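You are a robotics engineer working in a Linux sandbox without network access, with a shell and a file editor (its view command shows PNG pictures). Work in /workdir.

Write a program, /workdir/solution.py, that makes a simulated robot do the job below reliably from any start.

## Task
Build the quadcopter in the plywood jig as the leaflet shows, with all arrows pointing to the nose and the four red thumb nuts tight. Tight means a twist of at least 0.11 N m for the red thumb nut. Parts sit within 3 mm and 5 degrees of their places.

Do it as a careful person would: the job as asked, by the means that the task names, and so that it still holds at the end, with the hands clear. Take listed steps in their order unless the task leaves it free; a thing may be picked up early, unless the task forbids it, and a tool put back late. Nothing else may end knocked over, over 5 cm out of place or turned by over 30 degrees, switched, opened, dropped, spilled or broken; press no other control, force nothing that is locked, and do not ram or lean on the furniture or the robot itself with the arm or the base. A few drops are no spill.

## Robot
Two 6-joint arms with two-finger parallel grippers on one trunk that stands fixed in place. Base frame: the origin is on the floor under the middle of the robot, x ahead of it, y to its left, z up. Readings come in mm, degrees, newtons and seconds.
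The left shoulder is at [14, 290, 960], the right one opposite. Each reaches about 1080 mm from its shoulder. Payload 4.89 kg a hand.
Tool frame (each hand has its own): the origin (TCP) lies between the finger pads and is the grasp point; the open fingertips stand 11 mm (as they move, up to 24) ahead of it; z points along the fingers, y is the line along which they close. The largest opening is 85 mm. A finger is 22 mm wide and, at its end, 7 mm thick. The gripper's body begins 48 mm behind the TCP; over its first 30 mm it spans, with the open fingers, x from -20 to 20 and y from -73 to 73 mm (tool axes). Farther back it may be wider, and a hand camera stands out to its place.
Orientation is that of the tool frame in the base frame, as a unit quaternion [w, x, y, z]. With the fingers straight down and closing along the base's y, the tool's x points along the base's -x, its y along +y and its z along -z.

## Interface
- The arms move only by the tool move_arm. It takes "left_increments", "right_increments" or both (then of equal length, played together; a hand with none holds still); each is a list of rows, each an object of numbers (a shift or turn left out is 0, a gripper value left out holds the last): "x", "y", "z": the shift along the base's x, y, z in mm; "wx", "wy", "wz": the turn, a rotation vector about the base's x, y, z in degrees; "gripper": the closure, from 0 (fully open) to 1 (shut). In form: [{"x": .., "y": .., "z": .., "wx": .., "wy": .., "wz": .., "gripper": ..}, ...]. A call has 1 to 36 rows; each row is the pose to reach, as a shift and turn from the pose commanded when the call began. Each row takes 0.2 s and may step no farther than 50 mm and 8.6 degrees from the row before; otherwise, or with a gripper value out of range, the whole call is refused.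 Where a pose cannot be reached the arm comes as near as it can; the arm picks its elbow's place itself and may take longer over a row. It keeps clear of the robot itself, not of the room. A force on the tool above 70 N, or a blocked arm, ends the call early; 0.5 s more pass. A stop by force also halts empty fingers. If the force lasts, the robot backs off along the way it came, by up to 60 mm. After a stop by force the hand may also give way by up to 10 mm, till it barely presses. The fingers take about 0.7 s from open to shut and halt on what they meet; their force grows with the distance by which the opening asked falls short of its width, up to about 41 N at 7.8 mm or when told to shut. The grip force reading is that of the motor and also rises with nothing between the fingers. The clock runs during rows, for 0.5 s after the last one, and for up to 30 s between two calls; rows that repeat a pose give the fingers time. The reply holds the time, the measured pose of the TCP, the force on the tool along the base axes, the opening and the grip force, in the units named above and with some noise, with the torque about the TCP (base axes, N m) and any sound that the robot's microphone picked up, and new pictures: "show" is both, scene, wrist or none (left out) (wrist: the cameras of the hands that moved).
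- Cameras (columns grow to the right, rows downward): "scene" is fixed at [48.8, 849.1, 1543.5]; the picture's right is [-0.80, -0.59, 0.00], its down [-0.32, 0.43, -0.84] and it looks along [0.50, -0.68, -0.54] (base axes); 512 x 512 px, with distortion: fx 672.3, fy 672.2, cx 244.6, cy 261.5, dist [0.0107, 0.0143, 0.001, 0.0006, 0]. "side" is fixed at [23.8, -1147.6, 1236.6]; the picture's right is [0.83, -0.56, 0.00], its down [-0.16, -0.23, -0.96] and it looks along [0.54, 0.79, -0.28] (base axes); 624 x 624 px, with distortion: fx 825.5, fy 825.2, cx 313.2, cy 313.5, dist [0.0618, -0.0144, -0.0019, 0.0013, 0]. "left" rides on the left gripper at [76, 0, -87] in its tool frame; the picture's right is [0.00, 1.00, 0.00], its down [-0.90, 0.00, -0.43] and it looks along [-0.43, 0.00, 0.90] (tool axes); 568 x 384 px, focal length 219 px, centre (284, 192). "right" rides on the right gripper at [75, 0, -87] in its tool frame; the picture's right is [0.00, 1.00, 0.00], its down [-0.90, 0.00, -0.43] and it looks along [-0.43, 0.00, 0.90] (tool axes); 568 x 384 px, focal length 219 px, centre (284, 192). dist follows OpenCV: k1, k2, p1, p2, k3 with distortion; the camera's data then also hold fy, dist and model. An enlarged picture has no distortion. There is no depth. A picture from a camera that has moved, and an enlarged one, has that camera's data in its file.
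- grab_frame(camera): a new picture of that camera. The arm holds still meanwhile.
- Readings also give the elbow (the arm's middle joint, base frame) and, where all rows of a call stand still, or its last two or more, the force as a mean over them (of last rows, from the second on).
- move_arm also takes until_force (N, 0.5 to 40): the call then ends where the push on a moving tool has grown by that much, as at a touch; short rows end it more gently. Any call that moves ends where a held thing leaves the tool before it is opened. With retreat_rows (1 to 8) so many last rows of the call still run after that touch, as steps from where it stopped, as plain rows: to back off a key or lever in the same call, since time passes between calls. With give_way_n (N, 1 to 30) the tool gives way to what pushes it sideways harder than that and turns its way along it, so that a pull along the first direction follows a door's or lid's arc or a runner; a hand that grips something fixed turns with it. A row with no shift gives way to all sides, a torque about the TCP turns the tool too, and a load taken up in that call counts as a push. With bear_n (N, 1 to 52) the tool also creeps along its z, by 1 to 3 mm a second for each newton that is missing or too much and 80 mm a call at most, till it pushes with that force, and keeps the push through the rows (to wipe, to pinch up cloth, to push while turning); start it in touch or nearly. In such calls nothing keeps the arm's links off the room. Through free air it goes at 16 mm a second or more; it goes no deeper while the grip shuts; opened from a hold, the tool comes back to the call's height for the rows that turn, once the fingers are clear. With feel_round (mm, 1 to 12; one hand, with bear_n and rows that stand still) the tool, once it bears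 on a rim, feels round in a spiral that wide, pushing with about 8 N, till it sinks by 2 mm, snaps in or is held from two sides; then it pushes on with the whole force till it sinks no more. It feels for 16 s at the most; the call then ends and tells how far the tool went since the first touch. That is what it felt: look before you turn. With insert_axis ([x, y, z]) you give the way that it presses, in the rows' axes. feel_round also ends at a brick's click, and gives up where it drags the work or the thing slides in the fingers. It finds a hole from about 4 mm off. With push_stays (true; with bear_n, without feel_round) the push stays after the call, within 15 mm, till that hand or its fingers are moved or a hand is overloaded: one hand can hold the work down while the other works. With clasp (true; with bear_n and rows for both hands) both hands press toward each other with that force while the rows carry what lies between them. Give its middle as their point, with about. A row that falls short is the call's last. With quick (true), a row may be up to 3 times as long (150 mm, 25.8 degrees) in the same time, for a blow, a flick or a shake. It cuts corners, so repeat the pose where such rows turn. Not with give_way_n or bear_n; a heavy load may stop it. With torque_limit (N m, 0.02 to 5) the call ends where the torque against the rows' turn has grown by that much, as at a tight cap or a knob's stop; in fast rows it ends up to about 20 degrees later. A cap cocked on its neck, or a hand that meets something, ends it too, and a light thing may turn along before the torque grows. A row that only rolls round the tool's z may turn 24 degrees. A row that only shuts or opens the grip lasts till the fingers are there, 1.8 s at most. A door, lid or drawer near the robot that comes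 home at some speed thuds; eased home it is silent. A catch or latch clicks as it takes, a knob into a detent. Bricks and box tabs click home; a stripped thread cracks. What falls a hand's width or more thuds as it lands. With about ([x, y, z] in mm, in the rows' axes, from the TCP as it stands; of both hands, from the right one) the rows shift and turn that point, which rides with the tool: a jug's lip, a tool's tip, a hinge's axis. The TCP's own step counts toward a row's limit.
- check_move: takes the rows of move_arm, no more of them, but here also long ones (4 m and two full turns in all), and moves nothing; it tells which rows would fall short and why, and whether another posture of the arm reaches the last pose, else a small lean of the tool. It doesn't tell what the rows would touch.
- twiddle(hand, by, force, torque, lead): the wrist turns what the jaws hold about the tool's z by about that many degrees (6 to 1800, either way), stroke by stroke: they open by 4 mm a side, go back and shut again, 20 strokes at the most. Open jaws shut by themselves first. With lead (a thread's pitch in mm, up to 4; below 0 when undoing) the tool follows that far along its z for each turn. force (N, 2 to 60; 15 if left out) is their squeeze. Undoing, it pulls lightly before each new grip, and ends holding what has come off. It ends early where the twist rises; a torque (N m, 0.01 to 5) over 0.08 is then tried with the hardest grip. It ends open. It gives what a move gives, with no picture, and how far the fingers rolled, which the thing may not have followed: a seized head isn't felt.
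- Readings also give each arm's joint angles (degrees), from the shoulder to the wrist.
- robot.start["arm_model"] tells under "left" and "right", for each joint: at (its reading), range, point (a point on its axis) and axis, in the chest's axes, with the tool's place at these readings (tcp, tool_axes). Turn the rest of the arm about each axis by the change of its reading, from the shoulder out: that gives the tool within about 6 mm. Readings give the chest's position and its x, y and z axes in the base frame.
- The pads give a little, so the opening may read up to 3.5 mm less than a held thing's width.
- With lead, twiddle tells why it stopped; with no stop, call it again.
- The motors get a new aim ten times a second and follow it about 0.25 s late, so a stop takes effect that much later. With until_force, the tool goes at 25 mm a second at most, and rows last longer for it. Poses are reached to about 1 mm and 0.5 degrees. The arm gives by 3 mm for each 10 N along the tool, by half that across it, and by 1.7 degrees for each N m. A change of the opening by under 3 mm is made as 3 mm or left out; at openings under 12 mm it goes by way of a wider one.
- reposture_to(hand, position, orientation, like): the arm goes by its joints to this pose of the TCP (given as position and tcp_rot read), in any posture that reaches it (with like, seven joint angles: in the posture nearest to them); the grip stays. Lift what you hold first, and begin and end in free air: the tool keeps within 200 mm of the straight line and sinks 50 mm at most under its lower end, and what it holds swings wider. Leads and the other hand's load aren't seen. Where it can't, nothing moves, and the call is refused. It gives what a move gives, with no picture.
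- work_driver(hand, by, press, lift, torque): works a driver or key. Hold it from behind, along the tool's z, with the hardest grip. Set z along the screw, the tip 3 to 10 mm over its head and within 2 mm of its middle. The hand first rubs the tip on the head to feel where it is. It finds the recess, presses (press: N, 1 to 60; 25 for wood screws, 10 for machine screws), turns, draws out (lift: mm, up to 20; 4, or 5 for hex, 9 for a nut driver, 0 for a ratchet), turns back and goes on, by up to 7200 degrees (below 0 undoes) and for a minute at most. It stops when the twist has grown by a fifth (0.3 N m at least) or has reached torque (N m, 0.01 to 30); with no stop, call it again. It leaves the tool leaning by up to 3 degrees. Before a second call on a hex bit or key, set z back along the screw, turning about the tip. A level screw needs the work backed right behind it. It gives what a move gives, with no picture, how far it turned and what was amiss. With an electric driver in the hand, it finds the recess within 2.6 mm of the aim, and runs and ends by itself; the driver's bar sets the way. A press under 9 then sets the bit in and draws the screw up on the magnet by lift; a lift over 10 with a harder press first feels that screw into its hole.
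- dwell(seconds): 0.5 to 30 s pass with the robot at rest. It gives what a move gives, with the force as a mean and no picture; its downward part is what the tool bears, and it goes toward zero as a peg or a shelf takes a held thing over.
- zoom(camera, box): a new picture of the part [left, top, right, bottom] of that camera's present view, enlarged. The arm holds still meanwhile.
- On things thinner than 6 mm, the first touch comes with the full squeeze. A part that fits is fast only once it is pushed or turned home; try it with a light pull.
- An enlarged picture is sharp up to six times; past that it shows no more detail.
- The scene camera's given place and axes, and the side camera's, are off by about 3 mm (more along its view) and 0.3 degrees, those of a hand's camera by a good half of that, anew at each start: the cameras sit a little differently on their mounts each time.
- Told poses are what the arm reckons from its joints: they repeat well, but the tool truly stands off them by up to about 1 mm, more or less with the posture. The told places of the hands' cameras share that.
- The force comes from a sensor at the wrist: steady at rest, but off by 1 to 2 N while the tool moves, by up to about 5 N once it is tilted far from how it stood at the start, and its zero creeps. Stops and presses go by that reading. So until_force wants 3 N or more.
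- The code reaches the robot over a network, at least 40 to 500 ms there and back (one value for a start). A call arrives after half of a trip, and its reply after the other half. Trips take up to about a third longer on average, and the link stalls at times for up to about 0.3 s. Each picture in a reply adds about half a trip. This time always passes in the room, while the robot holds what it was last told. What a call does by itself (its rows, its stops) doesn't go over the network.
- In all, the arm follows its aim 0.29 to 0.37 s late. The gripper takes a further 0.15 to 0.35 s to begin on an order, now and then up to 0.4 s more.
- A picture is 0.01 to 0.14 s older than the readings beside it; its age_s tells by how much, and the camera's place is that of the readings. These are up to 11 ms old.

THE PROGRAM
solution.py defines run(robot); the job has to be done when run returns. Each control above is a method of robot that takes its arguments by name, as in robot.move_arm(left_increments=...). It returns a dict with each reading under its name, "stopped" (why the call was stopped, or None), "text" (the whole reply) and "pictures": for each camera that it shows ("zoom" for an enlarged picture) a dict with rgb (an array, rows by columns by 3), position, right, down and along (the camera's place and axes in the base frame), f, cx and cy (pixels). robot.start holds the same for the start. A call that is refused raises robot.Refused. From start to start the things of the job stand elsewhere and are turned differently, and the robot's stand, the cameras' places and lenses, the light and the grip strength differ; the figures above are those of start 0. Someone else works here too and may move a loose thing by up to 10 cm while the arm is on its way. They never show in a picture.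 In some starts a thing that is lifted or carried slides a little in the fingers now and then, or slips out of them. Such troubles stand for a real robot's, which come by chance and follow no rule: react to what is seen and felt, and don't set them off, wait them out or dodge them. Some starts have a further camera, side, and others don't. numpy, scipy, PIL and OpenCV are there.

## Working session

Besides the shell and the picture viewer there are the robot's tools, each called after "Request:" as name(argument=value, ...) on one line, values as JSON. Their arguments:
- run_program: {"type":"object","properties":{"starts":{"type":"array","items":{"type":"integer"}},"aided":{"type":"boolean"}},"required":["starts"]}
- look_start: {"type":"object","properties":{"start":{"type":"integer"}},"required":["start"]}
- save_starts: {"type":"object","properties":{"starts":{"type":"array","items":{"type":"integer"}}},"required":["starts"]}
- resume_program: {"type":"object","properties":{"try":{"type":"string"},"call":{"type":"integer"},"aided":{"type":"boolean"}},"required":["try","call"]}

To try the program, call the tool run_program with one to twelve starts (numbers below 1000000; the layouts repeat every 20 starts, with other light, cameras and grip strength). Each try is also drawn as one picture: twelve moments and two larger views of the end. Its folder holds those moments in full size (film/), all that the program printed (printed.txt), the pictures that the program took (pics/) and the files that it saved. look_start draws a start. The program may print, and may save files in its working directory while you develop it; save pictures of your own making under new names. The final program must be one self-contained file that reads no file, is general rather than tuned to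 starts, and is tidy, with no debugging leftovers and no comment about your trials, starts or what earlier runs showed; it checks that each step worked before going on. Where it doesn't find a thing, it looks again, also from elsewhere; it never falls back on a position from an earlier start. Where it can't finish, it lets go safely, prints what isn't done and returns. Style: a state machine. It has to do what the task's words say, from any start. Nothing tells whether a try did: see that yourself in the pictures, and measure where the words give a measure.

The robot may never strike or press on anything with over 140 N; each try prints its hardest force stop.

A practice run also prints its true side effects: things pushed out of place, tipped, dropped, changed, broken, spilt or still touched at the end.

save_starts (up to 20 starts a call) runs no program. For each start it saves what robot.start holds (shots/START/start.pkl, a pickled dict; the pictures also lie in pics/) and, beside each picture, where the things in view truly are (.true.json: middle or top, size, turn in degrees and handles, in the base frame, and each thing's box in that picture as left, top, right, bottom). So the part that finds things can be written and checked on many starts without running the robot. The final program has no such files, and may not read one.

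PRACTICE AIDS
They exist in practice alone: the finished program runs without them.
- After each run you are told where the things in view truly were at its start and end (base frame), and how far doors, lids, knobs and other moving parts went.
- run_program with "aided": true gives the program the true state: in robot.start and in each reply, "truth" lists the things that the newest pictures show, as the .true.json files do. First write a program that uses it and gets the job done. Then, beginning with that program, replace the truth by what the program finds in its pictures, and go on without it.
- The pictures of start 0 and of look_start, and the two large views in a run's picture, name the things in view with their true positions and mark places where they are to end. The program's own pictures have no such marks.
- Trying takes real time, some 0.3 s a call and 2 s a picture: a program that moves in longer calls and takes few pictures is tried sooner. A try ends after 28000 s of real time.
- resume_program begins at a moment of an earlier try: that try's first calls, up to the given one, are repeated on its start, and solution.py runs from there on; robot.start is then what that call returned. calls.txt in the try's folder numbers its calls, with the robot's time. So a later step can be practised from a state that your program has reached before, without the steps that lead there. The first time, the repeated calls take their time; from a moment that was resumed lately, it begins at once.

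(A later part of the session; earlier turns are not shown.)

```bash
cd /workdir; cat src/80_builder.py
```

```text
# ---------------------------------------------------------------- the state machine

PARKED = {"left": shift(400, 470, 1080) @ FINGERS_DOWN, "right": shift(380, -440, 1080) @ FINGERS_DOWN}
# Where to look for the jig, in the base frame.
JIG_STATIONS = [("left", 780, 100), ("left", 640, 300), ("right", 780, -200), ("left", 600, 0), ("right", 600, -300)]
# Where to look for parts, in the jig's frame: at first, and for what did not show from there.
SURVEY_STATIONS = [("left", 85, -220), ("left", -60, -220), ("left", -60, 0), ("left", 85, 0),
                   ("right", 85, 280), ("right", -60, 280), ("right", -230, 300)]
OTHER_STATIONS = [("right", 10, 370), ("right", 140, 360), ("right", -150, 370), ("right", -150, 180), ("right", 10, 160),
                  ("right", 140, 140), ("left", 140, -90), ("left", 10, -110), ("left", -130, -100), ("left", -130, -310),
                  ("left", 10, -330), ("left", 140, -310)]

SEAT_TOLERANCE = 2.2
NUT_PERCH = 4.5  # how far above its seat a nut meets the thread
THREAD_PITCH, NUT_TORQUE = 0.7, 0.17


def overlook(side, target, yaw, height, least_slant=0):
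    """A tool pose whose camera sees a target from a height, as steeply as the arm's reach allows."""
    for slant in range(least_slant, 50, 5):
        tool = level_pose(*target, yaw) @ turn(y=-slant) @ shift(-45, 0, height / np.cos(np.radians(slant)))
        tool = tool @ FINGERS_DOWN @ shift(*-place(CAMERA))
        if strain(side, tool) < 2:
            break
    return tool


class Builder:
    """Each state is a method that gives the next state."""

    def __init__(self, robot):
        self.robot = robot
        self.hands = {side: Hand(robot, side) for side in SIDES}
        self.hand, self.parked = self.hands["left"], set()
        self.bench = self.part = self.seat = self.plan = None
        self.held = None  # the held part's pose in the tool frame, as last measured
        self.gripped = None  # the same when it was taken, or after it last slid
        self.tries = Counter()  # since the last part was fitted
        self.trouble = None

    def run(self):
        state = self.find_jig
        while state:
            try:
                state = state()
            except Dropped:
                state = self.recover
            except (Halted, self.robot.Refused):
                state = self.report if self.exhausted("halt", 8) else self.back_off

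    def exhausted(self, what, most):
        """Count a try.  Gives whether it is one too many."""
        self.tries[what] += 1
        return self.tries[what] > most

    # ------------------------------------------------------------ getting about

    def use(self, side):
        """Work with this hand from now on, with the other one out of the way."""
        for other in SIDES:
            if other != side:
                self.park(other)
        self.parked.discard(side)
        self.hand = self.hands[side]

    def park(self, side):
        if side not in self.parked:
            self.hand = self.hands[side]
            self.travel(PARKED[side])
            self.parked.add(side)

    def raised(self, tool):
        """The tool pose, raised as far as needed to pass over everything on the bench."""
        points = hand_solid(0, WIDE_OPEN).corners
        if self.held is not None:
            points = np.r_[points, apply(self.held, self.part.solid.corners)]
        board = self.bench.jig[2, 3] if self.bench else BOARD_LEVEL
        return shift(z=max(0, board + CARRY_HEIGHT - apply(tool, points)[:, 2].min())) @ tool

    def forward(self, tool):
        """The tool pose, drawn as far from the leaflet as needed to turn freely."""
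        if not self.bench:
            return tool
        return shift(*max(0, -30 - self.bench.local(place(tool))[0]) * self.bench.jig[:3, 0]) @ tool

    def travel(self, goal, opening=None):
        """Go up, across and down to a tool pose."""
        hand, pace = self.hand, 40 if self.held is None else 22
        start, end = self.raised(hand.aim), self.raised(goal)
        far = norm(difference(end, start)[:2]) > 120 or norm(difference(end, start)[3:]) > 20
        route = [start, self.forward(start), self.forward(end), end] if far else [start, end]
        across = [self.raised(pose) for a, b in zip(route, route[1:]) if norm(difference(a, b)) > 1
                  for pose in line(hand.side, a, b, 0.8 * pace)]
        if norm(difference(start, hand.aim)) > 3 and opening is not None:
            hand.move(start)
        hand.move(start, *across, goal, pace=pace, opening=opening)

    def rise(self):
        self.hand.move(self.raised(shift(z=10) @ self.hand.aim), pace=12)

    def back_off(self):
        self.rise()
        if self.trouble or self.tries["halt"] > 4:
            return self.give_up("the arm is blocked")
        if self.held is not None:
            return self.align if self.seat else self.put_down
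        return self.choose if self.bench else self.find_jig

    # ------------------------------------------------------------ finding the work

    def find_jig(self):
        for side, x, y in JIG_STATIONS:
            self.use(side)
            self.travel(overlook(side, (x, y, BOARD_LEVEL), 0, 350, least_slant=15), WIDE_OPEN)
            self.hand.calibrate()
            views = [self.hand.view(box) for box in SURVEY_BOXES]
            for match in search(JIG, list(map(Colours, views)), (x - 170, y - 300), (x + 200, y + 300), BOARD_LEVEL, 2):
                fit = fit_edges(JIG.edges, match.pose, views, (8, 8, 8, 0.05, 0.05, 4), (8, 5, 3, 2, 1, 0.6))
                if match.score > 0.55 and fit.support > 0.4 and fit.count > 100:
                    self.bench = Bench(fit.pose)
                    return self.survey
        return self.give_up("the jig was not found")

    def scan(self, side, x, y, height=320):
        """Views of the bench around a place in the jig's frame."""
        jig = self.bench.jig
        self.use(side)
        self.travel(overlook(side, apply(jig, [x, y, -BOARD_THICKNESS]), heading(jig) + 180, height), WIDE_OPEN)
        self.hand.calibrate()
        return [self.hand.view(box) for box in SURVEY_BOXES]

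    def survey(self):
        bench = self.bench
        scans = [self.scan(*station) for station in SURVEY_STATIONS]
        bench.measure_surroundings([view for views in scans for view in views])
        bench.take_stock([part for views in scans for part in bench.sight(MODELS, views)], [])
        return self.choose

    def look_for(self, kind, stations, height):
        """Take stock from one station after another until a part of this kind is seen well."""
        bench = self.bench
        for station in stations:
            views = self.scan(*station, height)
            bench.take_stock(bench.sight({seat.kind for seat in bench.empty_seats()}, views), views)
            if not bench.missing()[kind] and all(part.score > 0.62 for part in bench.loose if part.kind == kind):
                return

    def search_nearby(self):
        """The part is not where it was thought to be."""
        self.bench.loose.remove(self.part)
        x, y, _ = np.clip(self.bench.local(self.part.middle), [-230, -330, 0], [140, 370, 0])
        self.look_for(self.part.kind, [(self.hand.side, x, y)], 320)
        return self.choose

    def search_again(self):
        """No part of the present step is known, or none can be taken."""
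        kind = self.bench.next_seats()[0].kind
        if self.exhausted("search", 3):
            return self.give_up(f"the {kind} was not found" if self.bench.missing()[kind] else f"the {kind} cannot be taken")
        stations, height = (OTHER_STATIONS, 250) if self.tries["search"] == 2 else (SURVEY_STATIONS, 320)
        for part in self.bench.loose:
            part.score = min(part.score, 0.5) if part.kind == kind else part.score
        self.look_for(kind, sorted(stations, key=lambda station: station[0] != self.hand.side), height)
        return self.choose

    # ------------------------------------------------------------ picking up

    def prejudice(self, side, grasp):
        """A cost for changing hands, and for a grasp that has failed."""
        return 1.0 * (side != self.hand.side) + 3 * self.tries[side, grasp.tilt, grasp.opening]

    def blame_grasp(self):
        self.tries[self.plan.side, self.plan.grasp.tilt, self.plan.grasp.opening] += 1

    def choose(self):
        seats = self.bench.next_seats()
        if not seats:
            return self.finish
        if self.exhausted("choice", 16):
            return self.give_up(f"the {seats[0].kind} could not be fitted")
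        move = self.bench.next_move(self.prejudice)
        if not move:
            return self.search_again
        self.part, self.seat, self.plan = move
        return self.approach

    def approach(self):
        """Look at the part from above, then from just over the grasp."""
        part, grasp = self.part, self.plan.grasp
        self.use(self.plan.side)
        hand, planned, variant = self.hand, part.pose, inverse(part.pose) @ self.plan.start
        obstacles, solid = self.bench.obstacles(), hand_solid(grasp.opening, grasp.opening)
        above = self.raised(self.plan.start @ grasp.pose)
        aside = [shift(*-way * unit(above[:3, 0] * [1, 1, 0])) @ above for way in (60, 30)]
        self.travel(next((pose for pose in aside if strain(hand.side, pose) < 3 and not crowding(pose, solid, obstacles)), above),
                    grasp.opening)
        first = hand.look(part.corners, margin=25)
        part.score, part.pose = refine(part.kind, planned, [Colours(first)])
        if part.score < 0.45:
            return self.search_nearby
        if norm(difference(part.pose, planned)) > 7:
            return self.choose
        tool = part.pose @ variant @ grasp.pose
        hand.move(self.raised(tool), shift(z=22) @ tool)
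        second = hand.look(part.corners)
        spread = (2, 2, 3, 2, 2, 3) if part.kind in LONG_PARTS else (2, 2, 2, 0.1, 0.1, 3)
        fit = fit_edges(part.model.edges, part.pose, [first, second], spread, (2, 1.5, 1, 0.6, 0.4))
        if fit_edges(part.model.edges, fit.pose, [second], (0.3,) * 6, (0.6, 0.4)).support < 0.4:
            self.blame_grasp()
            return self.choose
        part.pose = fit.pose
        self.plan = self.plan._replace(start=part.pose @ variant)
        return self.grasp

    def grasp(self):
        hand, grasp = self.hand, self.plan.grasp
        tool = self.plan.start @ grasp.pose
        hand.feel_down(tool, [(4, 2.5), (0, 1.5)], force=5)
        if hand.pose[2, 3] - tool[2, 3] < 2:
            if hand.shut_on(grasp.width):
                self.held = self.gripped = inverse(hand.pose) @ self.plan.start
                return self.lift
            hand.open_to(grasp.opening)
        self.blame_grasp()
        self.rise()
        return self.choose

    def measure_held(self):
        """Measure how the part lies in the hand.  Gives whether it was seen there."""
        hand, model = self.hand, self.part.model
        points = apply(hand.pose @ self.held, model.edges.points)
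        shown = ~hidden(place(hand.pose @ CAMERA), points, [(hand.pose, gripper_blocks(hand.held_width))])
        fit, has_moved = track_held(model, hand.look(points[shown] if shown.any() else points, margin=9), self.gripped)
        if fit.support < 0.35:
            return False
        self.held = fit.pose
        if has_moved:
            self.gripped = fit.pose
        return True

    def lift(self):
        self.hand.move(shift(z=30) @ self.hand.aim, pace=8)
        if not self.measure_held():
            return self.put_back
        return self.align if self.seat else self.put_down

    def recover(self):
        """The part has slipped out: it may have gone down its guides, or it lies below the hand."""
        self.part.pose = self.hand.pose @ self.held
        self.held, self.hand.held_width = None, 0.0
        if self.trouble:
            return self.finish
        over_seat = self.seat and norm(difference(self.part.pose, self.goal())[:2]) < 5
        return self.release if over_seat else self.search_nearby

    # ------------------------------------------------------------ putting down

    def holding_at(self, pose, height=0.0):
        """The tool pose that holds the part at a height over a pose."""
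        return shift(z=height) @ pose @ inverse(self.held)

    def put_back(self):
        """Return the part to where it was taken, to take it anew."""
        self.blame_grasp()
        self.plan = self.plan._replace(goal=self.plan.start)
        self.seat = None
        return self.put_down

    def put_down(self):
        goal = self.plan.goal
        self.travel(self.holding_at(goal, 15))
        self.measure_held()
        self.hand.feel_down(self.holding_at(goal), [(4, 3), (-5, 1)], force=4)
        self.part.pose = goal
        return self.release

    def release(self):
        self.held = None
        self.hand.open_to(min(self.plan.grasp.opening, self.plan.grasp.width + 9))
        self.rise()
        return self.finish if self.trouble else self.check if self.seat else self.choose

    # ------------------------------------------------------------ fitting

    def goal(self):
        """The seat's pose as last measured, in the variant that was planned."""
        return min(variants(self.seat.kind, self.bench.plate @ self.seat.pose),
                   key=lambda pose: norm(difference(pose, self.plan.goal)))

    def short(self):
        """How far the held part is above its seat."""
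        return (self.hand.pose @ self.held)[2, 3] - self.goal()[2, 3]

    def look_at_work(self):
        """A view of the assembly or the empty jig, with what the held part hides of it."""
        points = apply(self.bench.plate, spots((-80, 80), (60,), 0) if self.bench.fitted else spots((-125, 125), (125,), -8))
        view = self.hand.look(points[apply(inverse(self.hand.pose), points)[:, 0] > -150])
        return view, [(view.tool @ self.held, self.part.model.blocks)]

    def align(self):
        """Measure the work from two heights over the seat, and the part in the hand."""
        rise = self.seat.rise
        self.travel(self.raised(self.holding_at(self.goal(), rise + 25)))
        self.measure_held()
        sights = [self.look_at_work()]
        self.bench.measure_work(sights)
        self.hand.move(self.holding_at(self.goal(), rise + 7), pace=12)
        self.bench.measure_work(sights + [self.look_at_work()])
        return self.insert if self.measure_held() else self.put_back

    def insert(self):
        hand, rise = self.hand, self.seat.rise
        is_nut = self.seat.kind == "thumb nut"
        home = NUT_PERCH + 1.7 if is_nut else SEAT_TOLERANCE
        for force in (5, 10):
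            hand.feel_down(self.holding_at(self.goal()), [(rise - 3, 1), (4, 3), (-6, 1)], force)
            if self.short() < home:
                break
        else:
            self.measure_held()
        if self.short() > max(home, rise / 2) and self.tries["insert"]:
            hand.feel_round()
        if self.short() < max(home, rise / 2):
            return self.tighten if is_nut else self.release
        hand.move(self.holding_at(self.goal(), rise + 7), pace=5)
        if self.exhausted("insert", 2):
            del self.tries["insert"]
            return self.put_back
        return self.align

    def tighten(self):
        """Run the nut down its stud, from a grip square to the stud, until the wrist feels the torque."""
        hand, grasp = self.hand, self.plan.grasp
        askew = norm(difference(self.held, inverse(grasp.pose))) > 2
        height, self.held = np.clip(self.short(), 3, 6), None
        for call in range(5):
            if call or askew:
                hand.open_to(grasp.width + 9)
                hand.move(shift(z=max(height, 1)) @ self.goal() @ grasp.pose, pace=5)
            reply = hand.twiddle(by=1800, force=20, torque=NUT_TORQUE, lead=THREAD_PITCH)
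            height -= THREAD_PITCH * float(reply["fingers rolled"]) / 360
            if "torque asked" in (reply["stopped"] or ""):
                self.part.tight = True
                break
        return self.release

    def check(self):
        """See that the part lies in its seat."""
        bench, part, goal = self.bench, self.part, self.goal()
        view = self.hand.look(apply(goal, part.solid.corners), margin=30)
        bench.measure_work([(view, [(goal, part.model.blocks)])])
        goal = self.goal()
        fit = measure_on_guides(part.model, view, goal, self.seat.rise, [other.body for other in bench.seated(bench.fitted)])
        part.pose = fit.pose
        if fit.support < 0.35:
            return self.search_nearby
        high = (apply(fit.pose, part.solid.corners) - apply(goal, part.solid.corners))[:, 2].mean() > 2.8
        if part.kind == "thumb nut" and (high or not part.tight):
            return self.give_up("a thumb nut does not go tight")
        if not high:
            bench.loose.remove(part)
            bench.fitted.append(self.seat)
            self.tries.clear()
        return self.choose

    # ------------------------------------------------------------ ending

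    def give_up(self, trouble):
        self.trouble = self.trouble or trouble
        return self.finish if self.held is None else self.put_back

    def finish(self):
        for side in (self.hand.side, *SIDES):
            self.park(side)
        return self.report

    def report(self):
        left = Counter(seat.kind for seat in (self.bench.empty_seats() if self.bench else SEATS))
        if left:
            print(f"Stopped because {self.trouble or 'the arm is blocked'}.  Not fitted:",
                  ", ".join(f"{count} x {kind}" for kind, count in left.items()))
        else:
            print("The quadcopter is built and its four thumb nuts are tight.")


def run(robot):
    Builder(robot).run()
```

```bash
cd /workdir; cat src/10_geometry.py src/30_models.py src/50_room.py src/55_planning.py
```

```text
"""Build the quadcopter in its jig.

Lengths are in mm and angles in degrees.  A pose is a 4x4 matrix.  Each part has its own
frame: origin on its underside, x toward the nose (for an arm: toward the motor), z up.
"""
import functools
import itertools
from collections import Counter, namedtuple

import cv2
import numpy as np
from scipy.spatial.transform import Rotation

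# ---------------------------------------------------------------- poses

UP = np.array([0.0, 0.0, 1.0])


def shift(x=0.0, y=0.0, z=0.0):
    pose = np.eye(4)
    pose[:3, 3] = x, y, z
    return pose


def turn(x=0.0, y=0.0, z=0.0):
    """The pose that turns by the rotation vector (x, y, z)."""
    pose = np.eye(4)
    pose[:3, :3] = Rotation.from_rotvec([x, y, z], degrees=True).as_matrix()
    return pose


def level_pose(x, y, z, yaw):
    return shift(x, y, z) @ turn(z=yaw)


def inverse(pose):
    return np.linalg.inv(pose)


def apply(pose, points):
    return np.asarray(points, float) @ pose[:3, :3].T + pose[:3, 3]


def place(pose):
    return pose[:3, 3]


def rotation_vector(pose):
    return Rotation.from_matrix(pose[:3, :3]).as_rotvec(degrees=True)


def nudged(pose, step):
    """The pose shifted by step[:3] and turned about its own origin by step[3:]."""
    result = turn(*step[3:]) @ pose
    result[:3, 3] = place(pose) + step[:3]
    return result


def difference(pose, origin):
    """The step for which nudged(origin, step) is pose."""
    return np.r_[place(pose) - place(origin), rotation_vector(pose @ inverse(origin))]


def heading(pose):
    return np.degrees(np.arctan2(pose[1, 0], pose[0, 0]))


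def lean(pose):
    """The angle between the pose's z and the vertical."""
    return np.degrees(np.arccos(np.clip(pose[2, 2], -1, 1)))


def wrap(angle):
    return (angle + 180) % 360 - 180


def unit(vectors):
    vectors = np.asarray(vectors, float)
    return vectors / np.maximum(np.linalg.norm(vectors, axis=-1, keepdims=True), 1e-9)


def norm(vector):
    return float(np.linalg.norm(vector))

# ---------------------------------------------------------------- the gripper

WIDE_OPEN, FINGER_WIDTH = 85.0, 22.0
FINGERS_DOWN = turn(y=180)
# The camera, the box opposite it and the wrist, in the tool frame.
HAND_BLOCKS = [block(38, 98, -14, 14, -125, -80), block(-57, -38, -23, 23, -140, -77), block(-62, 62, -62, 62, -305, -185)]


def fingertip_lead(opening):
    """How far the fingertips stand ahead of the TCP."""
    return np.sqrt(57.5 ** 2 - (opening / 2 - 5.5) ** 2) - 33.1


def gripper_blocks(opening, margin=0.0):
    """The palm, the fingers and their linkage in the tool frame."""
    tip, inner = fingertip_lead(opening), opening / 2
    blocks = [block(-38, 38, -38, 38, -190, -75), block(-20, 20, -20, 20, -75, -48)]
    for x, near, far, z0, z1 in ((11, inner, inner + 7.5, tip - 38, tip),
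                                 (9, inner + 6, inner + 14, tip - 38, tip - 17),
                                 (13.5, inner + 1, inner + 27, tip - 55, tip - 36),
                                 (20, min(inner, 14), max(inner + 31, 62), -90, tip - 46)):
        blocks += [block(-x, x, near, far, z0, z1), block(-x, x, -far, -near, z0, z1)]
    return np.array(blocks, float) + np.array([[-margin], [margin]])


def open_gripper_edges():
    """Straight edges of the open pads and of the palm, as the hand's camera sees them."""
    dark_on_left = [((-10.39, -42.44, -24.77), (-11.11, -42.79, 4.53)), ((-6.18, -42.82, 11.96), (5.15, -42.68, 11.63)),
                    ((9.53, -43.66, 10.26), (9.10, -50.05, 10.92)), ((11.14, -44.10, 5.29), (11.15, -44.10, -24.85)),
                    ((10.91, -49.39, -24.60), (11.15, -49.21, 5.19)), ((10.77, -7.81, -48.20), (10.85, -14.85, -48.25)),
                    ((10.65, -0.53, -50.09), (10.66, -6.84, -48.41)), ((10.36, -15.38, -48.60), (10.05, -15.46, -50.10))]
    lines = np.array(dark_on_left)
    lines = np.concatenate([lines, lines[:, ::-1] * [1, -1, 1]])
    starts, legs = lines[:, :1], lines[:, 1:] - lines[:, :1]
    points = (starts + legs * np.linspace(0.04, 0.96, 12)[:, None]).reshape(-1, 3)
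    return Edges(points, np.repeat(unit(legs[:, 0]), 12, axis=0), np.zeros(len(points)),
                 np.tile(unit([-1, -1, -1]), (len(points), 1)), np.tile(ALWAYS, (len(points), 1)))


# ---------------------------------------------------------------- the jig and the parts

# edges: for measuring.  blocks: the room it takes.  looks: (colour, points) pairs for finding
# it, where "-colour" means any other colour.
Model = namedtuple("Model", "edges blocks looks round", defaults=[False])

STUDS, POSTS, RINGS = corners(32, 32), corners(15.25, 15.25), corners(106.07, 106.07)
STUD_TOP, POST_TOP, PIN_TOP = 49.0, 32.5, 17.5
POD_X, TRANSMITTER_X = 63.0, -61.0
BOARD_THICKNESS, RAIL_TOP = 12.0, 8.0
PLATE_THICKNESS, BEAM_THICKNESS, DECK_THICKNESS = 2.5, 6.0, 2.0
ESC_HEIGHT, SPACER_HEIGHT, NUT_HEIGHT = 11.0, 30.0, 12.0

JIG = Model(
    joined([outline(arc(x, y, 20.85), 0, "orange" if x > 0 else "blue", "wood", step=3) for x, y in RINGS]
           + [outline(arc(x, y, 17.97), 0, "wood", "orange" if x > 0 else "blue", step=3) for x, y in RINGS]
           + [outline(arrow(90, 106.5, 121, 4, 11.6), 0, "black", "wood")]),
    [block(-128, 128, -128, 128, -BOARD_THICKNESS, 0), block(-78, 78, -17, 17, 0, RAIL_TOP),
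     block(78.3, 85.3, -14, 14, 0, 14), block(-85.3, -78.3, -14, 14, 0, 14),
     block(58, 73, 18.3, 25.3, 0, 14), block(58, 73, -25.3, -18.3, 0, 14),
     block(-73, -58, 23.3, 30.3, 0, 14), block(-73, -58, -30.3, -23.3, 0, 14)],
    [("white", spots(range(-72, 73, 12), (0, 12), RAIL_TOP)), ("wood", spots(range(-45, 46, 15), (28, 40), 0)),
     ("wood", spots((-120, -95, 95), (25, 45), 0)), ("black", spots((96, 103, 109, 112), (1.5,), 0)),
     ("-wood", spots((-140, 140), (0, 40, 80), -BOARD_THICKNESS))])


def eared_edges(left_nose, z):
    """The outline that the stud plate and the deck share, but for the nose."""
    ears = [flanks([(x + 7.9, 26)] + arc(x, 32, 7.9, 0, 180) + [(x - 7.9, 26)], z, "black", "ground", z) for x in (32, -32)]
    sides = [flanks(path, z, "black", "ground", z) for path in (
        [(77.9, 0)] + left_nose, [(21, 22.9), (-21, 22.9)], [(-43, 22.9)] + arc(-73.9, 18.9, 4, 90, 180) + [(-77.9, 0)])]
    return ears + sides


def eared_blocks(z):
    return [block(-78, 78, -23, 23, 0, z), block(24, 40, -40, 40, 0, z), block(-40, -24, -40, 40, 0, z)]


BESIDE_EARS = np.r_[spots((-70, -50, -12, 0, 12, 50, 70), (29,), 1), spots((-84, 84), (0, 12), 1)]

PLATE = Model(
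    joined(eared_edges(arc(73.9, 13.9, 4, 0, 90) + [(52, 17.9), (46, 22.9), (43, 22.9)], PLATE_THICKNESS)
           + [outline(arrow(32.9, 39.4, 47.5, 2.3, 6), PLATE_THICKNESS, "white", "black", step=1)]),
    eared_blocks(PLATE_THICKNESS) + [column(x, y, 2, 0, STUD_TOP) for x, y in STUDS]
    + [column(x, y, 1.5, 0, POST_TOP) for x, y in POSTS]
    + [column(x, y, 1.5, 0, PIN_TOP) for x, y in ((POD_X, 13), (POD_X, -13), (TRANSMITTER_X, 10), (TRANSMITTER_X, -10))],
    [("black", spots((-72, -50, -30, -5, 5, 25, 56, 72), (3, 13), 2)), ("black", spots((-32, 32), (26, 36), 2)),
     ("white", spots((36, 40, 42), (0.5,), 2.5)), ("-black", BESIDE_EARS)])

DECK = Model(
    joined(eared_edges(arc(73.9, 18.9, 4, 0, 90) + [(43, 22.9)], DECK_THICKNESS)
           + [hole(x, y, 2.3, DECK_THICKNESS, "black", "ground", DECK_THICKNESS) for x, y in STUDS]
           + [outline(rectangle(-54.8, 54.8, -17.8, 17.8), 4.6, "grey", "black", step=3)]),
    eared_blocks(DECK_THICKNESS) + [block(-55, 55, -18, 18, 0, 5)],
    [("black", spots((-73, -61, 61, 73), (4, 16), 2)), ("black", spots((-32, 32), (25, 37), 2)),
     ("grey", spots(range(-48, 49, 16), (3, 13), 5)), ("-black", BESIDE_EARS)])


def motor_arm(colour):
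    """An arm's origin is where the middle of the quadcopter will be."""
    top = BEAM_THICKNESS - 0.2
    sides = [flanks(path, top, "black", "ground", top) for path in (
        [(102, 6.55), (90.5, 6.8)], [(72, 7.1), (50, 7.5), (18, 7.3)], [(14.55, 4.5), (14.55, 0)])]
    holes = [hole(21.57, 0, 1.85, top, "black", "ground", top), hole(45.25, 0, 2.2, top, "black", "ground", top)]
    bands = [outline(rectangle(x, x + 15.5, -7.2, 7.2), 7.6, colour, "black", slants=WALL_HIDDEN) for x in (73.45, 103.45)]
    plug = outline(rectangle(57.2, 65.1, -4.6, 4.6), 8.15, "yellow", "black", step=1, slants=WALL_HIDDEN)
    return Model(
        joined(sides + holes + bands + [plug, outline(arc(150, 0, 16), 25.5, colour, "grey", step=4, slants=WALL_HIDDEN)]),
        [block(14.5, 135, -7.5, 7.5, 0, top), block(57, 119, -7.2, 7.2, 0, 8), *drum(150, 0, 16.5, -10.5, 26),
         column(150, 0, 3, 26, 40)],
        [(colour, spots((77, 85, 107, 115), (3.5,), 7.5)), (colour, ring_spots(150, 14, 25.5)),
         ("black", spots((19, 29, 37, 52), (3.5,), top)), ("yellow", spots((61,), (1,), 8.2)),
         ("-black", np.r_[spots((20, 40, 60, 96), (14,), top), spots((7,), (2,), top)])])


ESC = Model(
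    joined([outline(arrow(-9, -1, 9, 2.7, 7.4), 9.6, "black", "gold", step=1)]
           + [outline(arc(x, y, 3.35), 10.4, "blue", "gold", step=1) for x, y in POSTS]
           + [hole(x, y, 1.8, 10.4, "blue", "black") for x, y in POSTS]),
    [block(-21, 21, -21, 21, 0, 10.5), block(-31, -21, -10, 10, 0, 10)],
    [("gold", np.r_[spots((-9, 0, 9), (11, 18), 10), spots((13, 18), (3, 8), 10)]),
     ("black", spots((-7, -3, 1, 4), (0.5,), 10)), ("-gold", spots((-15.25, 15.25), (15.25,), 10)),
     ("black", spots((-26,), (2, 6), 8)), ("-gold", np.r_[spots((-12, 12), (29,), 5), spots((29,), (4, 14), 5)])])

FLIGHT_CONTROLLER = Model(
    joined([outline(arrow(-4.6, 1.45, 8.7, 2.1, 5.2), 7.5, "white", "black", step=1)]
           + [hole(x, y, 1.8, 8.3, "blue", "black") for x, y in POSTS]
           + [outline(rectangle(-11.3, 11.3, y, y + 4.5), 8.15, "white", "purple", 3.7) for y in (15, -19.5)]),
    [block(-19.5, 19.5, -19.5, 19.5, 0, 8.5)],
    [("purple", np.r_[spots((13,), (1, 7), 4.5), spots((-10, -17), (8.5,), 4.5), spots((-9, 9), (12.5,), 4.5)]),
     ("white", spots((-8, 0, 8), (17.2,), 8)), ("white", spots((-2, 1, 3), (0.3,), 7.5)),
     ("-purple", spots((-15,), (1, 2), 7.5)), ("-purple", np.r_[spots((-12, 12), (26,), 4), spots((-26, 26), (8,), 4)])])

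POD = Model(
    joined([flanks([(10, 8.95), (-10, 8.95)], 24.6, "black", "yellow"),
            flanks([(11, 10)] + rounded(11, 17.5, 3.5)[:14] + [(-11, 10)], 24.4, "yellow", "ground", 24.4)]
           + [hole(0, y, 1.9, 24.5, "yellow", "black") for y in (13, -13)]),
    [block(-11, 11, -17.5, 17.5, 0, 24.5), block(11, 22, -7, 7, 8, 23)],
    [("yellow", spots((-7, -4, 4, 7), (11.5, 15), 24.5)), ("-yellow", spots((-8, 0, 8), (2, 6), 24.5)),
     ("black", spots((15, 18), (1, 3), 20)), ("-black", np.r_[spots((-17,), (2,), 20), spots((-17,), (2,), 0)])])

TRANSMITTER = Model(
    joined([outline(rounded(14.15, 15.9, 3), 11.1, "green", "ground black", 10.3)]
           + [hole(0, y, 1.93, 11.15, "green", "black") for y in (10, -10)]
           + [outline([(x + 0.3 * way, -14 * way), (x + 0.3 * way, 14 * way)], 12.8, "green", "black", step=3, slants=WALL_IN_VIEW)
              for x in (-12.05, -9.05, -6.05, 6.05, 9.05, 12.05) for way in (1, -1)]),
    [block(-14, 14, -16, 16, 0, 11.5), block(-36, -14, -3, 3, 4, 22), block(-49, -34, -6, 6, 16, 31)],
    [("green", spots((-10, -6, 6, 10), (4, 12), 11.4)), ("black", spots((-44, -40), (0, 2), 26)),
     ("-green", np.r_[spots((-8, 8), (25,), 6), spots((23,), (3, 11), 6)])])

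SPACER = Model(
    joined([hole(0, 0, 2.26, SPACER_HEIGHT, "white", "black"),
            outline(arc(0, 0, 5.95), SPACER_HEIGHT, "grey", "grey", step=1.5)]),
    [column(0, 0, 6, 0, SPACER_HEIGHT)],
    [("steel", ring_spots(0, 4.3, SPACER_HEIGHT)), ("pit", spots((0,), (0,), SPACER_HEIGHT)),
     ("-steel", ring_spots(0, 11, SPACER_HEIGHT)), ("-black", ring_spots(0, 11, SPACER_HEIGHT))], round=True)

NUT = Model(
    joined([hole(0, 0, 2.7, NUT_HEIGHT - 0.1, "red", "black"),
            outline(arc(0, 0, 7.8), NUT_HEIGHT - 0.5, "red", "ground black", 8.2, step=1)]),
    [column(0, 0, 8, 0, NUT_HEIGHT)],
    [("red", ring_spots(0, 5.2, NUT_HEIGHT)), ("-red", ring_spots(0, 15, NUT_HEIGHT / 2)),
     ("pit", spots((0,), (0,), NUT_HEIGHT))], round=True)

MODELS = {"stud plate": PLATE, "orange arm": motor_arm("orange"), "blue arm": motor_arm("blue"),
          "speed controller": ESC, "flight controller": FLIGHT_CONTROLLER, "video transmitter": TRANSMITTER,
          "camera pod": POD, "spacer": SPACER, "battery deck": DECK, "thumb nut": NUT}
# These may lie on a tray, a ledge or a slant: their usual height over the bench.
LONG_PARTS = {"stud plate": 13, "orange arm": 16, "blue arm": 16, "battery deck": 14}
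NEARLY_SYMMETRIC = {"stud plate", "flight controller", "camera pod"}

# The leaflet leans behind the jig.  Its origin is the middle of its foot, with x down the sheet.
LEAFLET = Model(
    joined([outline([(0, -212), (0, 212)], 0, "paper", "bench", step=6),
            outline([(0, 212), (-200, 212)], 0, "paper", "bench", step=3)]),
    [block(-305, 0, -214, 214, -200, 2)], [])
# In the jig's frame: the bench, the wall behind it and the test rig to the left.
FURNITURE = [block(-350, 205, -700, 455, -60, -BOARD_THICKNESS), block(-600, -345, -700, 700, -60, 600),
             block(-345, -100, -700, -385, -60, 110)]

# ---------------------------------------------------------------- the leaflet's steps


class Seat:
    """Where a part belongs, in the stud plate's frame, and how far above that it meets what guides it."""

    def __init__(self, kind, x, y, z, guide_top, yaw=0.0):
        self.kind, self.pose, self.rise = kind, level_pose(x, y, z, yaw), guide_top - z


BEAM_TOP = PLATE_THICKNESS + BEAM_THICKNESS
DECK_LEVEL = BEAM_TOP + SPACER_HEIGHT
STEPS = [
    [Seat("stud plate", 0, 0, 0, 6.0)],
    [Seat("orange arm" if x > 0 else "blue arm", 0, 0, PLATE_THICKNESS, STUD_TOP, np.degrees(np.arctan2(y, x)))
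     for x, y in STUDS],
    [Seat("speed controller", 0, 0, BEAM_TOP, POST_TOP)],
    [Seat("flight controller", 0, 0, BEAM_TOP + ESC_HEIGHT, POST_TOP)],
    [Seat("video transmitter", TRANSMITTER_X, 0, PLATE_THICKNESS, PIN_TOP),
     Seat("camera pod", POD_X, 0, PLATE_THICKNESS, PIN_TOP)],
    [Seat("spacer", x, y, BEAM_TOP, STUD_TOP) for x, y in STUDS],
    [Seat("battery deck", 0, 0, DECK_LEVEL, STUD_TOP)],
    [Seat("thumb nut", x, y, DECK_LEVEL + DECK_THICKNESS, STUD_TOP) for x, y in STUDS]]
SEATS = [seat for step in STEPS for seat in step]
COUNTS = Counter(seat.kind for seat in SEATS)
# ---------------------------------------------------------------- reach

ARM_BASE = {"left": np.array([60.0, 420.0, 960.0]), "right": np.array([60.0, -420.0, 960.0])}
WRIST_OFFSET = {"left": -134.0, "right": 134.0}
HAND_LENGTH, WRIST_LINK = 242.0, 100.0
LEAST_STRETCH, EASY_STRETCH, FULL_STRETCH, FULL_ROLL = 200.0, 770.0, 815.5, 168.0
LOWEST_FOREARM = BOARD_LEVEL + 100

# stretch: from the shoulder to the forearm's end.  height: of that end.  roll: the last joint's angle.
Posture = namedtuple("Posture", "stretch height roll")


def wrist_frame(side, point, axis):
    """The wrist's pose with the TCP at a point and the fingers along an axis: the tool's axes at no roll."""
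    wrist = point - HAND_LENGTH * axis
    x, y = (wrist - ARM_BASE[side])[:2]
    azimuth = np.arctan2(y, x) - np.arcsin(np.clip(WRIST_OFFSET[side] / np.hypot(x, y), -1, 1))
    inward = unit(np.cross([-np.sin(azimuth), np.cos(azimuth), 0], axis))
    frame = shift(*wrist)
    frame[:3, :3] = np.c_[inward, np.cross(axis, inward), axis]
    return frame


def posture(side, tool):
    wrist = wrist_frame(side, place(tool), tool[:3, 2])
    end = apply(wrist, [WRIST_LINK, 0, 0])
    stretch = np.sqrt(max(norm(end - ARM_BASE[side]) ** 2 - WRIST_OFFSET[side] ** 2, 0))
    return Posture(stretch, end[2], -heading(inverse(wrist) @ tool))


def tool_pose(side, point, axis, roll):
    return wrist_frame(side, point, axis) @ shift(z=HAND_LENGTH) @ turn(z=-roll)


def strain(side, tool, full_roll=FULL_ROLL):
    """0 for a pose that the arm takes with ease, more toward its limits and infinite beyond."""
    stretch, height, roll = posture(side, tool)
    if not LEAST_STRETCH < stretch < FULL_STRETCH or height < LOWEST_FOREARM or abs(roll) > full_roll:
        return np.inf
    reaching = max(0, (stretch - EASY_STRETCH) / (FULL_STRETCH - EASY_STRETCH))
    return 4 * reaching ** 2 + 8 * reaching ** 12 + (roll / full_roll) ** 4


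def line(side, start, end, pace, turn_pace=7.0):
    """Poses from one tool pose on to another, in steps, rolling the way that the wrist can."""
    rolls = posture(side, start).roll, posture(side, end).roll
    angle = max(norm(rotation_vector(end @ inverse(start))), abs(rolls[1] - rolls[0]))
    count = int(max(norm(place(end) - place(start)) / pace, angle / turn_pace)) + 1
    while True:
        poses = [tool_pose(side, (1 - s) * place(start) + s * place(end), unit((1 - s) * start[:3, 2] + s * end[:3, 2]),
                           (1 - s) * rolls[0] + s * rolls[1]) for s in np.linspace(0, 1, count + 1)]
        if all(norm(difference(b, a)[3:]) < turn_pace + 1 for a, b in zip(poses, poses[1:])):
            return poses[1:]
        count += 1 + count // 4


# ---------------------------------------------------------------- clearance

TOUCHING, AMPLE_GAP = 0.5, 9.0


def edge_points(blocks, step=3.0):
    """Points along the edges of blocks."""
    points = []
    for low, high in np.asarray(blocks, float):
        for axis in range(3):
            ticks = list(zip(low, high))
            ticks[axis] = np.linspace(low[axis], high[axis], int((high[axis] - low[axis]) / step) + 2)
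            points += itertools.product(*ticks)
    return np.array(points)


def corner_points(blocks):
    return np.array([point for low, high in np.asarray(blocks, float) for point in itertools.product(*zip(low, high))])


def distance(points, blocks):
    """The least distance from points to blocks, below 0 inside."""
    if not len(points) or not len(blocks):
        return np.inf
    excess = np.maximum(blocks[:, None, 0] - points, points - blocks[:, None, 1])
    return (np.sqrt((np.maximum(excess, 0) ** 2).sum(2)) + np.minimum(excess.max(2), 0)).min()


class Solid:
    """Blocks in their own frame."""

    def __init__(self, blocks):
        self.blocks = np.asarray(blocks, float)
        self.corners = corner_points(blocks)
        self.low, self.high = self.corners.min(0), self.corners.max(0)

    def edges(self):
        return edge_points(self.blocks)


@functools.cache
def part_solid(kind):
    return Solid(MODELS[kind].blocks)


@functools.cache
def hand_solid(narrow, wide):
    """The room that the hand takes while the fingers move between two openings."""
    both = np.array([gripper_blocks(narrow), gripper_blocks(wide)])
    return Solid([*np.stack([both[:, :, 0].min(0), both[:, :, 1].max(0)], 1), *HAND_BLOCKS])


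class Obstacle:
    """A solid at a pose, or with no solid just points."""

    def __init__(self, pose, solid=None, points=None):
        self.inward, self.solid = inverse(pose), solid
        self.points = apply(pose, solid.edges if solid else points)

    def gap(self, pose, solid):
        """The distance to a solid at a pose: exact up to AMPLE_GAP, and at most that."""
        points = (self.points - place(pose)) @ pose[:3, :3]
        near = ((points > solid.low - AMPLE_GAP) & (points < solid.high + AMPLE_GAP)).all(1)
        gap = min(AMPLE_GAP, distance(points[near], solid.blocks))
        return min(gap, distance(apply(self.inward @ pose, solid.corners), self.solid.blocks)) if self.solid else gap


def crowding(pose, solid, obstacles):
    """0 for a solid with ample room, more as things come near and infinite where it touches one."""
    total = 0.0
    for obstacle in obstacles:
        gap = obstacle.gap(pose, solid)
        if gap < TOUCHING:
            return np.inf
        total += 6 * (1 - gap / AMPLE_GAP) ** 3
    return total

# ---------------------------------------------------------------- choosing a hand and a grasp

SIDES = ("left", "right")
CARRY_HEIGHT = 75.0  # over the board, for the lowest point of the hand and its load
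TWIDDLE_ROLL = 75.0  # leaves the wrist room for a stroke either way

# The fingers close across the part's x, turned by `yaw`, at `x` along it, with the camera
# toward its -x.  tips: how high over the part's underside the fingertips may end, best first.
Grip = namedtuple("Grip", "yaw x width tips cost")


def grips(yaws, width, tips, x=0.0, cost=0.0):
    return [Grip(yaw, x, width, tips, cost) for yaw in yaws]


ARM_GRIPS = grips([0], 14.2, (-3, 1), x=81) + grips([180], 14.2, (-3, 1), x=-81, cost=5)
GRIPS = {
    "stud plate": grips(range(0, 360, 90), 68, (16,), x=32) + grips(range(0, 360, 90), 68, (16,), x=-32, cost=3),
    "orange arm": ARM_GRIPS, "blue arm": ARM_GRIPS,
    "speed controller": grips((0, 180), 42, (2.5,)),
    "flight controller": grips(range(0, 360, 90), 39, (2,)),
    "video transmitter": grips((0, 180), 32, (4.5,)),
    "camera pod": grips((0, 180), 35, (9, 15)),
    "spacer": grips([0], 12, (16, 21)),
    "battery deck": grips([0], 46, (-4.5, -1.5)) + grips([0], 46, (0.6,), cost=20),
    "thumb nut": grips([0], 15.5, (4.5,))}
TILTS = (0, 10, -10, 20, -20, 30, -30, 40, -40, 47, -47)

# pose: the tool's in the part's frame.  opening: that of the fingers on their way down.
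Grasp = namedtuple("Grasp", "cost pose width opening tilt")
# start, goal: the part's poses, in the variants of its symmetry that suit the grasp.
Plan = namedtuple("Plan", "cost side grasp start goal")


@functools.cache
def grasps(kind):
    """All ways to hold a part, best first."""
    itself, found = Obstacle(np.eye(4), part_solid(kind)), []
    for grip, tilt, (slack, tightness) in itertools.product(GRIPS[kind], TILTS, ((14, 0), (7, 1.5))):
        for rank, tips in enumerate(grip.tips):
            lowest_corner = np.array([6 * np.clip(tilt / 30, -1, 1), 0, -FINGER_WIDTH / 2 * abs(np.sin(np.radians(tilt)))])
            pose = (turn(z=grip.yaw) @ shift(*([grip.x, 0, tips] - lowest_corner)) @ turn(y=tilt)
                    @ FINGERS_DOWN @ shift(z=-fingertip_lead(grip.width)))
            opening = grip.width + slack
            if itself.gap(pose, hand_solid(opening, opening)) > 2:
                cost = grip.cost + 1.5 * rank + tightness + 2 * bool(tilt) + 0.6 * (tilt / 10) ** 2
                found.append(Grasp(cost, pose, grip.width, opening, tilt))
    return sorted(found, key=lambda grasp: grasp.cost)


def variants(kind, pose):
    """The poses in which a part looks and fits the same."""
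    turns = range(0, 360, 15) if MODELS[kind].round else (0, 180) if kind == "battery deck" else (0,)
    return [pose @ turn(z=angle) for angle in turns]


def best_site(kind, side, sites, grasp, obstacles, bound, full_roll=FULL_ROLL):
    """The cheapest (cost, pose), below a bound, among (cost, pose) sites of a part held by a grasp."""
    reachable = []
    for cost, pose in sites:
        tool = pose @ grasp.pose
        lift = BOARD_LEVEL + CARRY_HEIGHT + 7 - pose[2, 3] - part_solid(kind).low[2]
        cost += max(strain(side, tool, full_roll), strain(side, shift(z=lift) @ tool))
        reachable.append((cost, pose, tool))
    best = (np.inf, None)
    for cost, pose, tool in sorted(reachable, key=lambda site: site[0]):
        if cost >= min(bound, best[0] - 0.3):
            break
        cost += crowding(tool, hand_solid(grasp.width, grasp.opening), obstacles)
        if cost < best[0]:
            best = (cost, pose)
    return best


def plan_transfer(kind, start, goals, obstacles, prejudice, screw_on=False):
    """The best way to carry a part to one of the (cost, pose) goals with one hand, or None.

    prejudice(side, grasp) is a further cost.
    """
    starts = [(0, pose) for pose in variants(kind, start)]
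    goals = [(cost, variant) for cost, pose in goals for variant in variants(kind, pose)]
    best = Plan(60.0, None, None, None, None)
    for grasp, side in itertools.product(grasps(kind), SIDES):
        cost = grasp.cost + prejudice(side, grasp)
        if cost >= best.cost or (screw_on and grasp.tilt):
            continue
        pick_cost, pick = best_site(kind, side, starts, grasp, obstacles, best.cost - cost)
        if cost + pick_cost < best.cost:
            goal_cost, goal = best_site(kind, side, goals, grasp, obstacles, best.cost - cost - pick_cost,
                                        TWIDDLE_ROLL if screw_on else FULL_ROLL)
            if cost + pick_cost + goal_cost < best.cost:
                best = Plan(cost + pick_cost + goal_cost, side, grasp, pick, goal)
    return best if best.side else None
```

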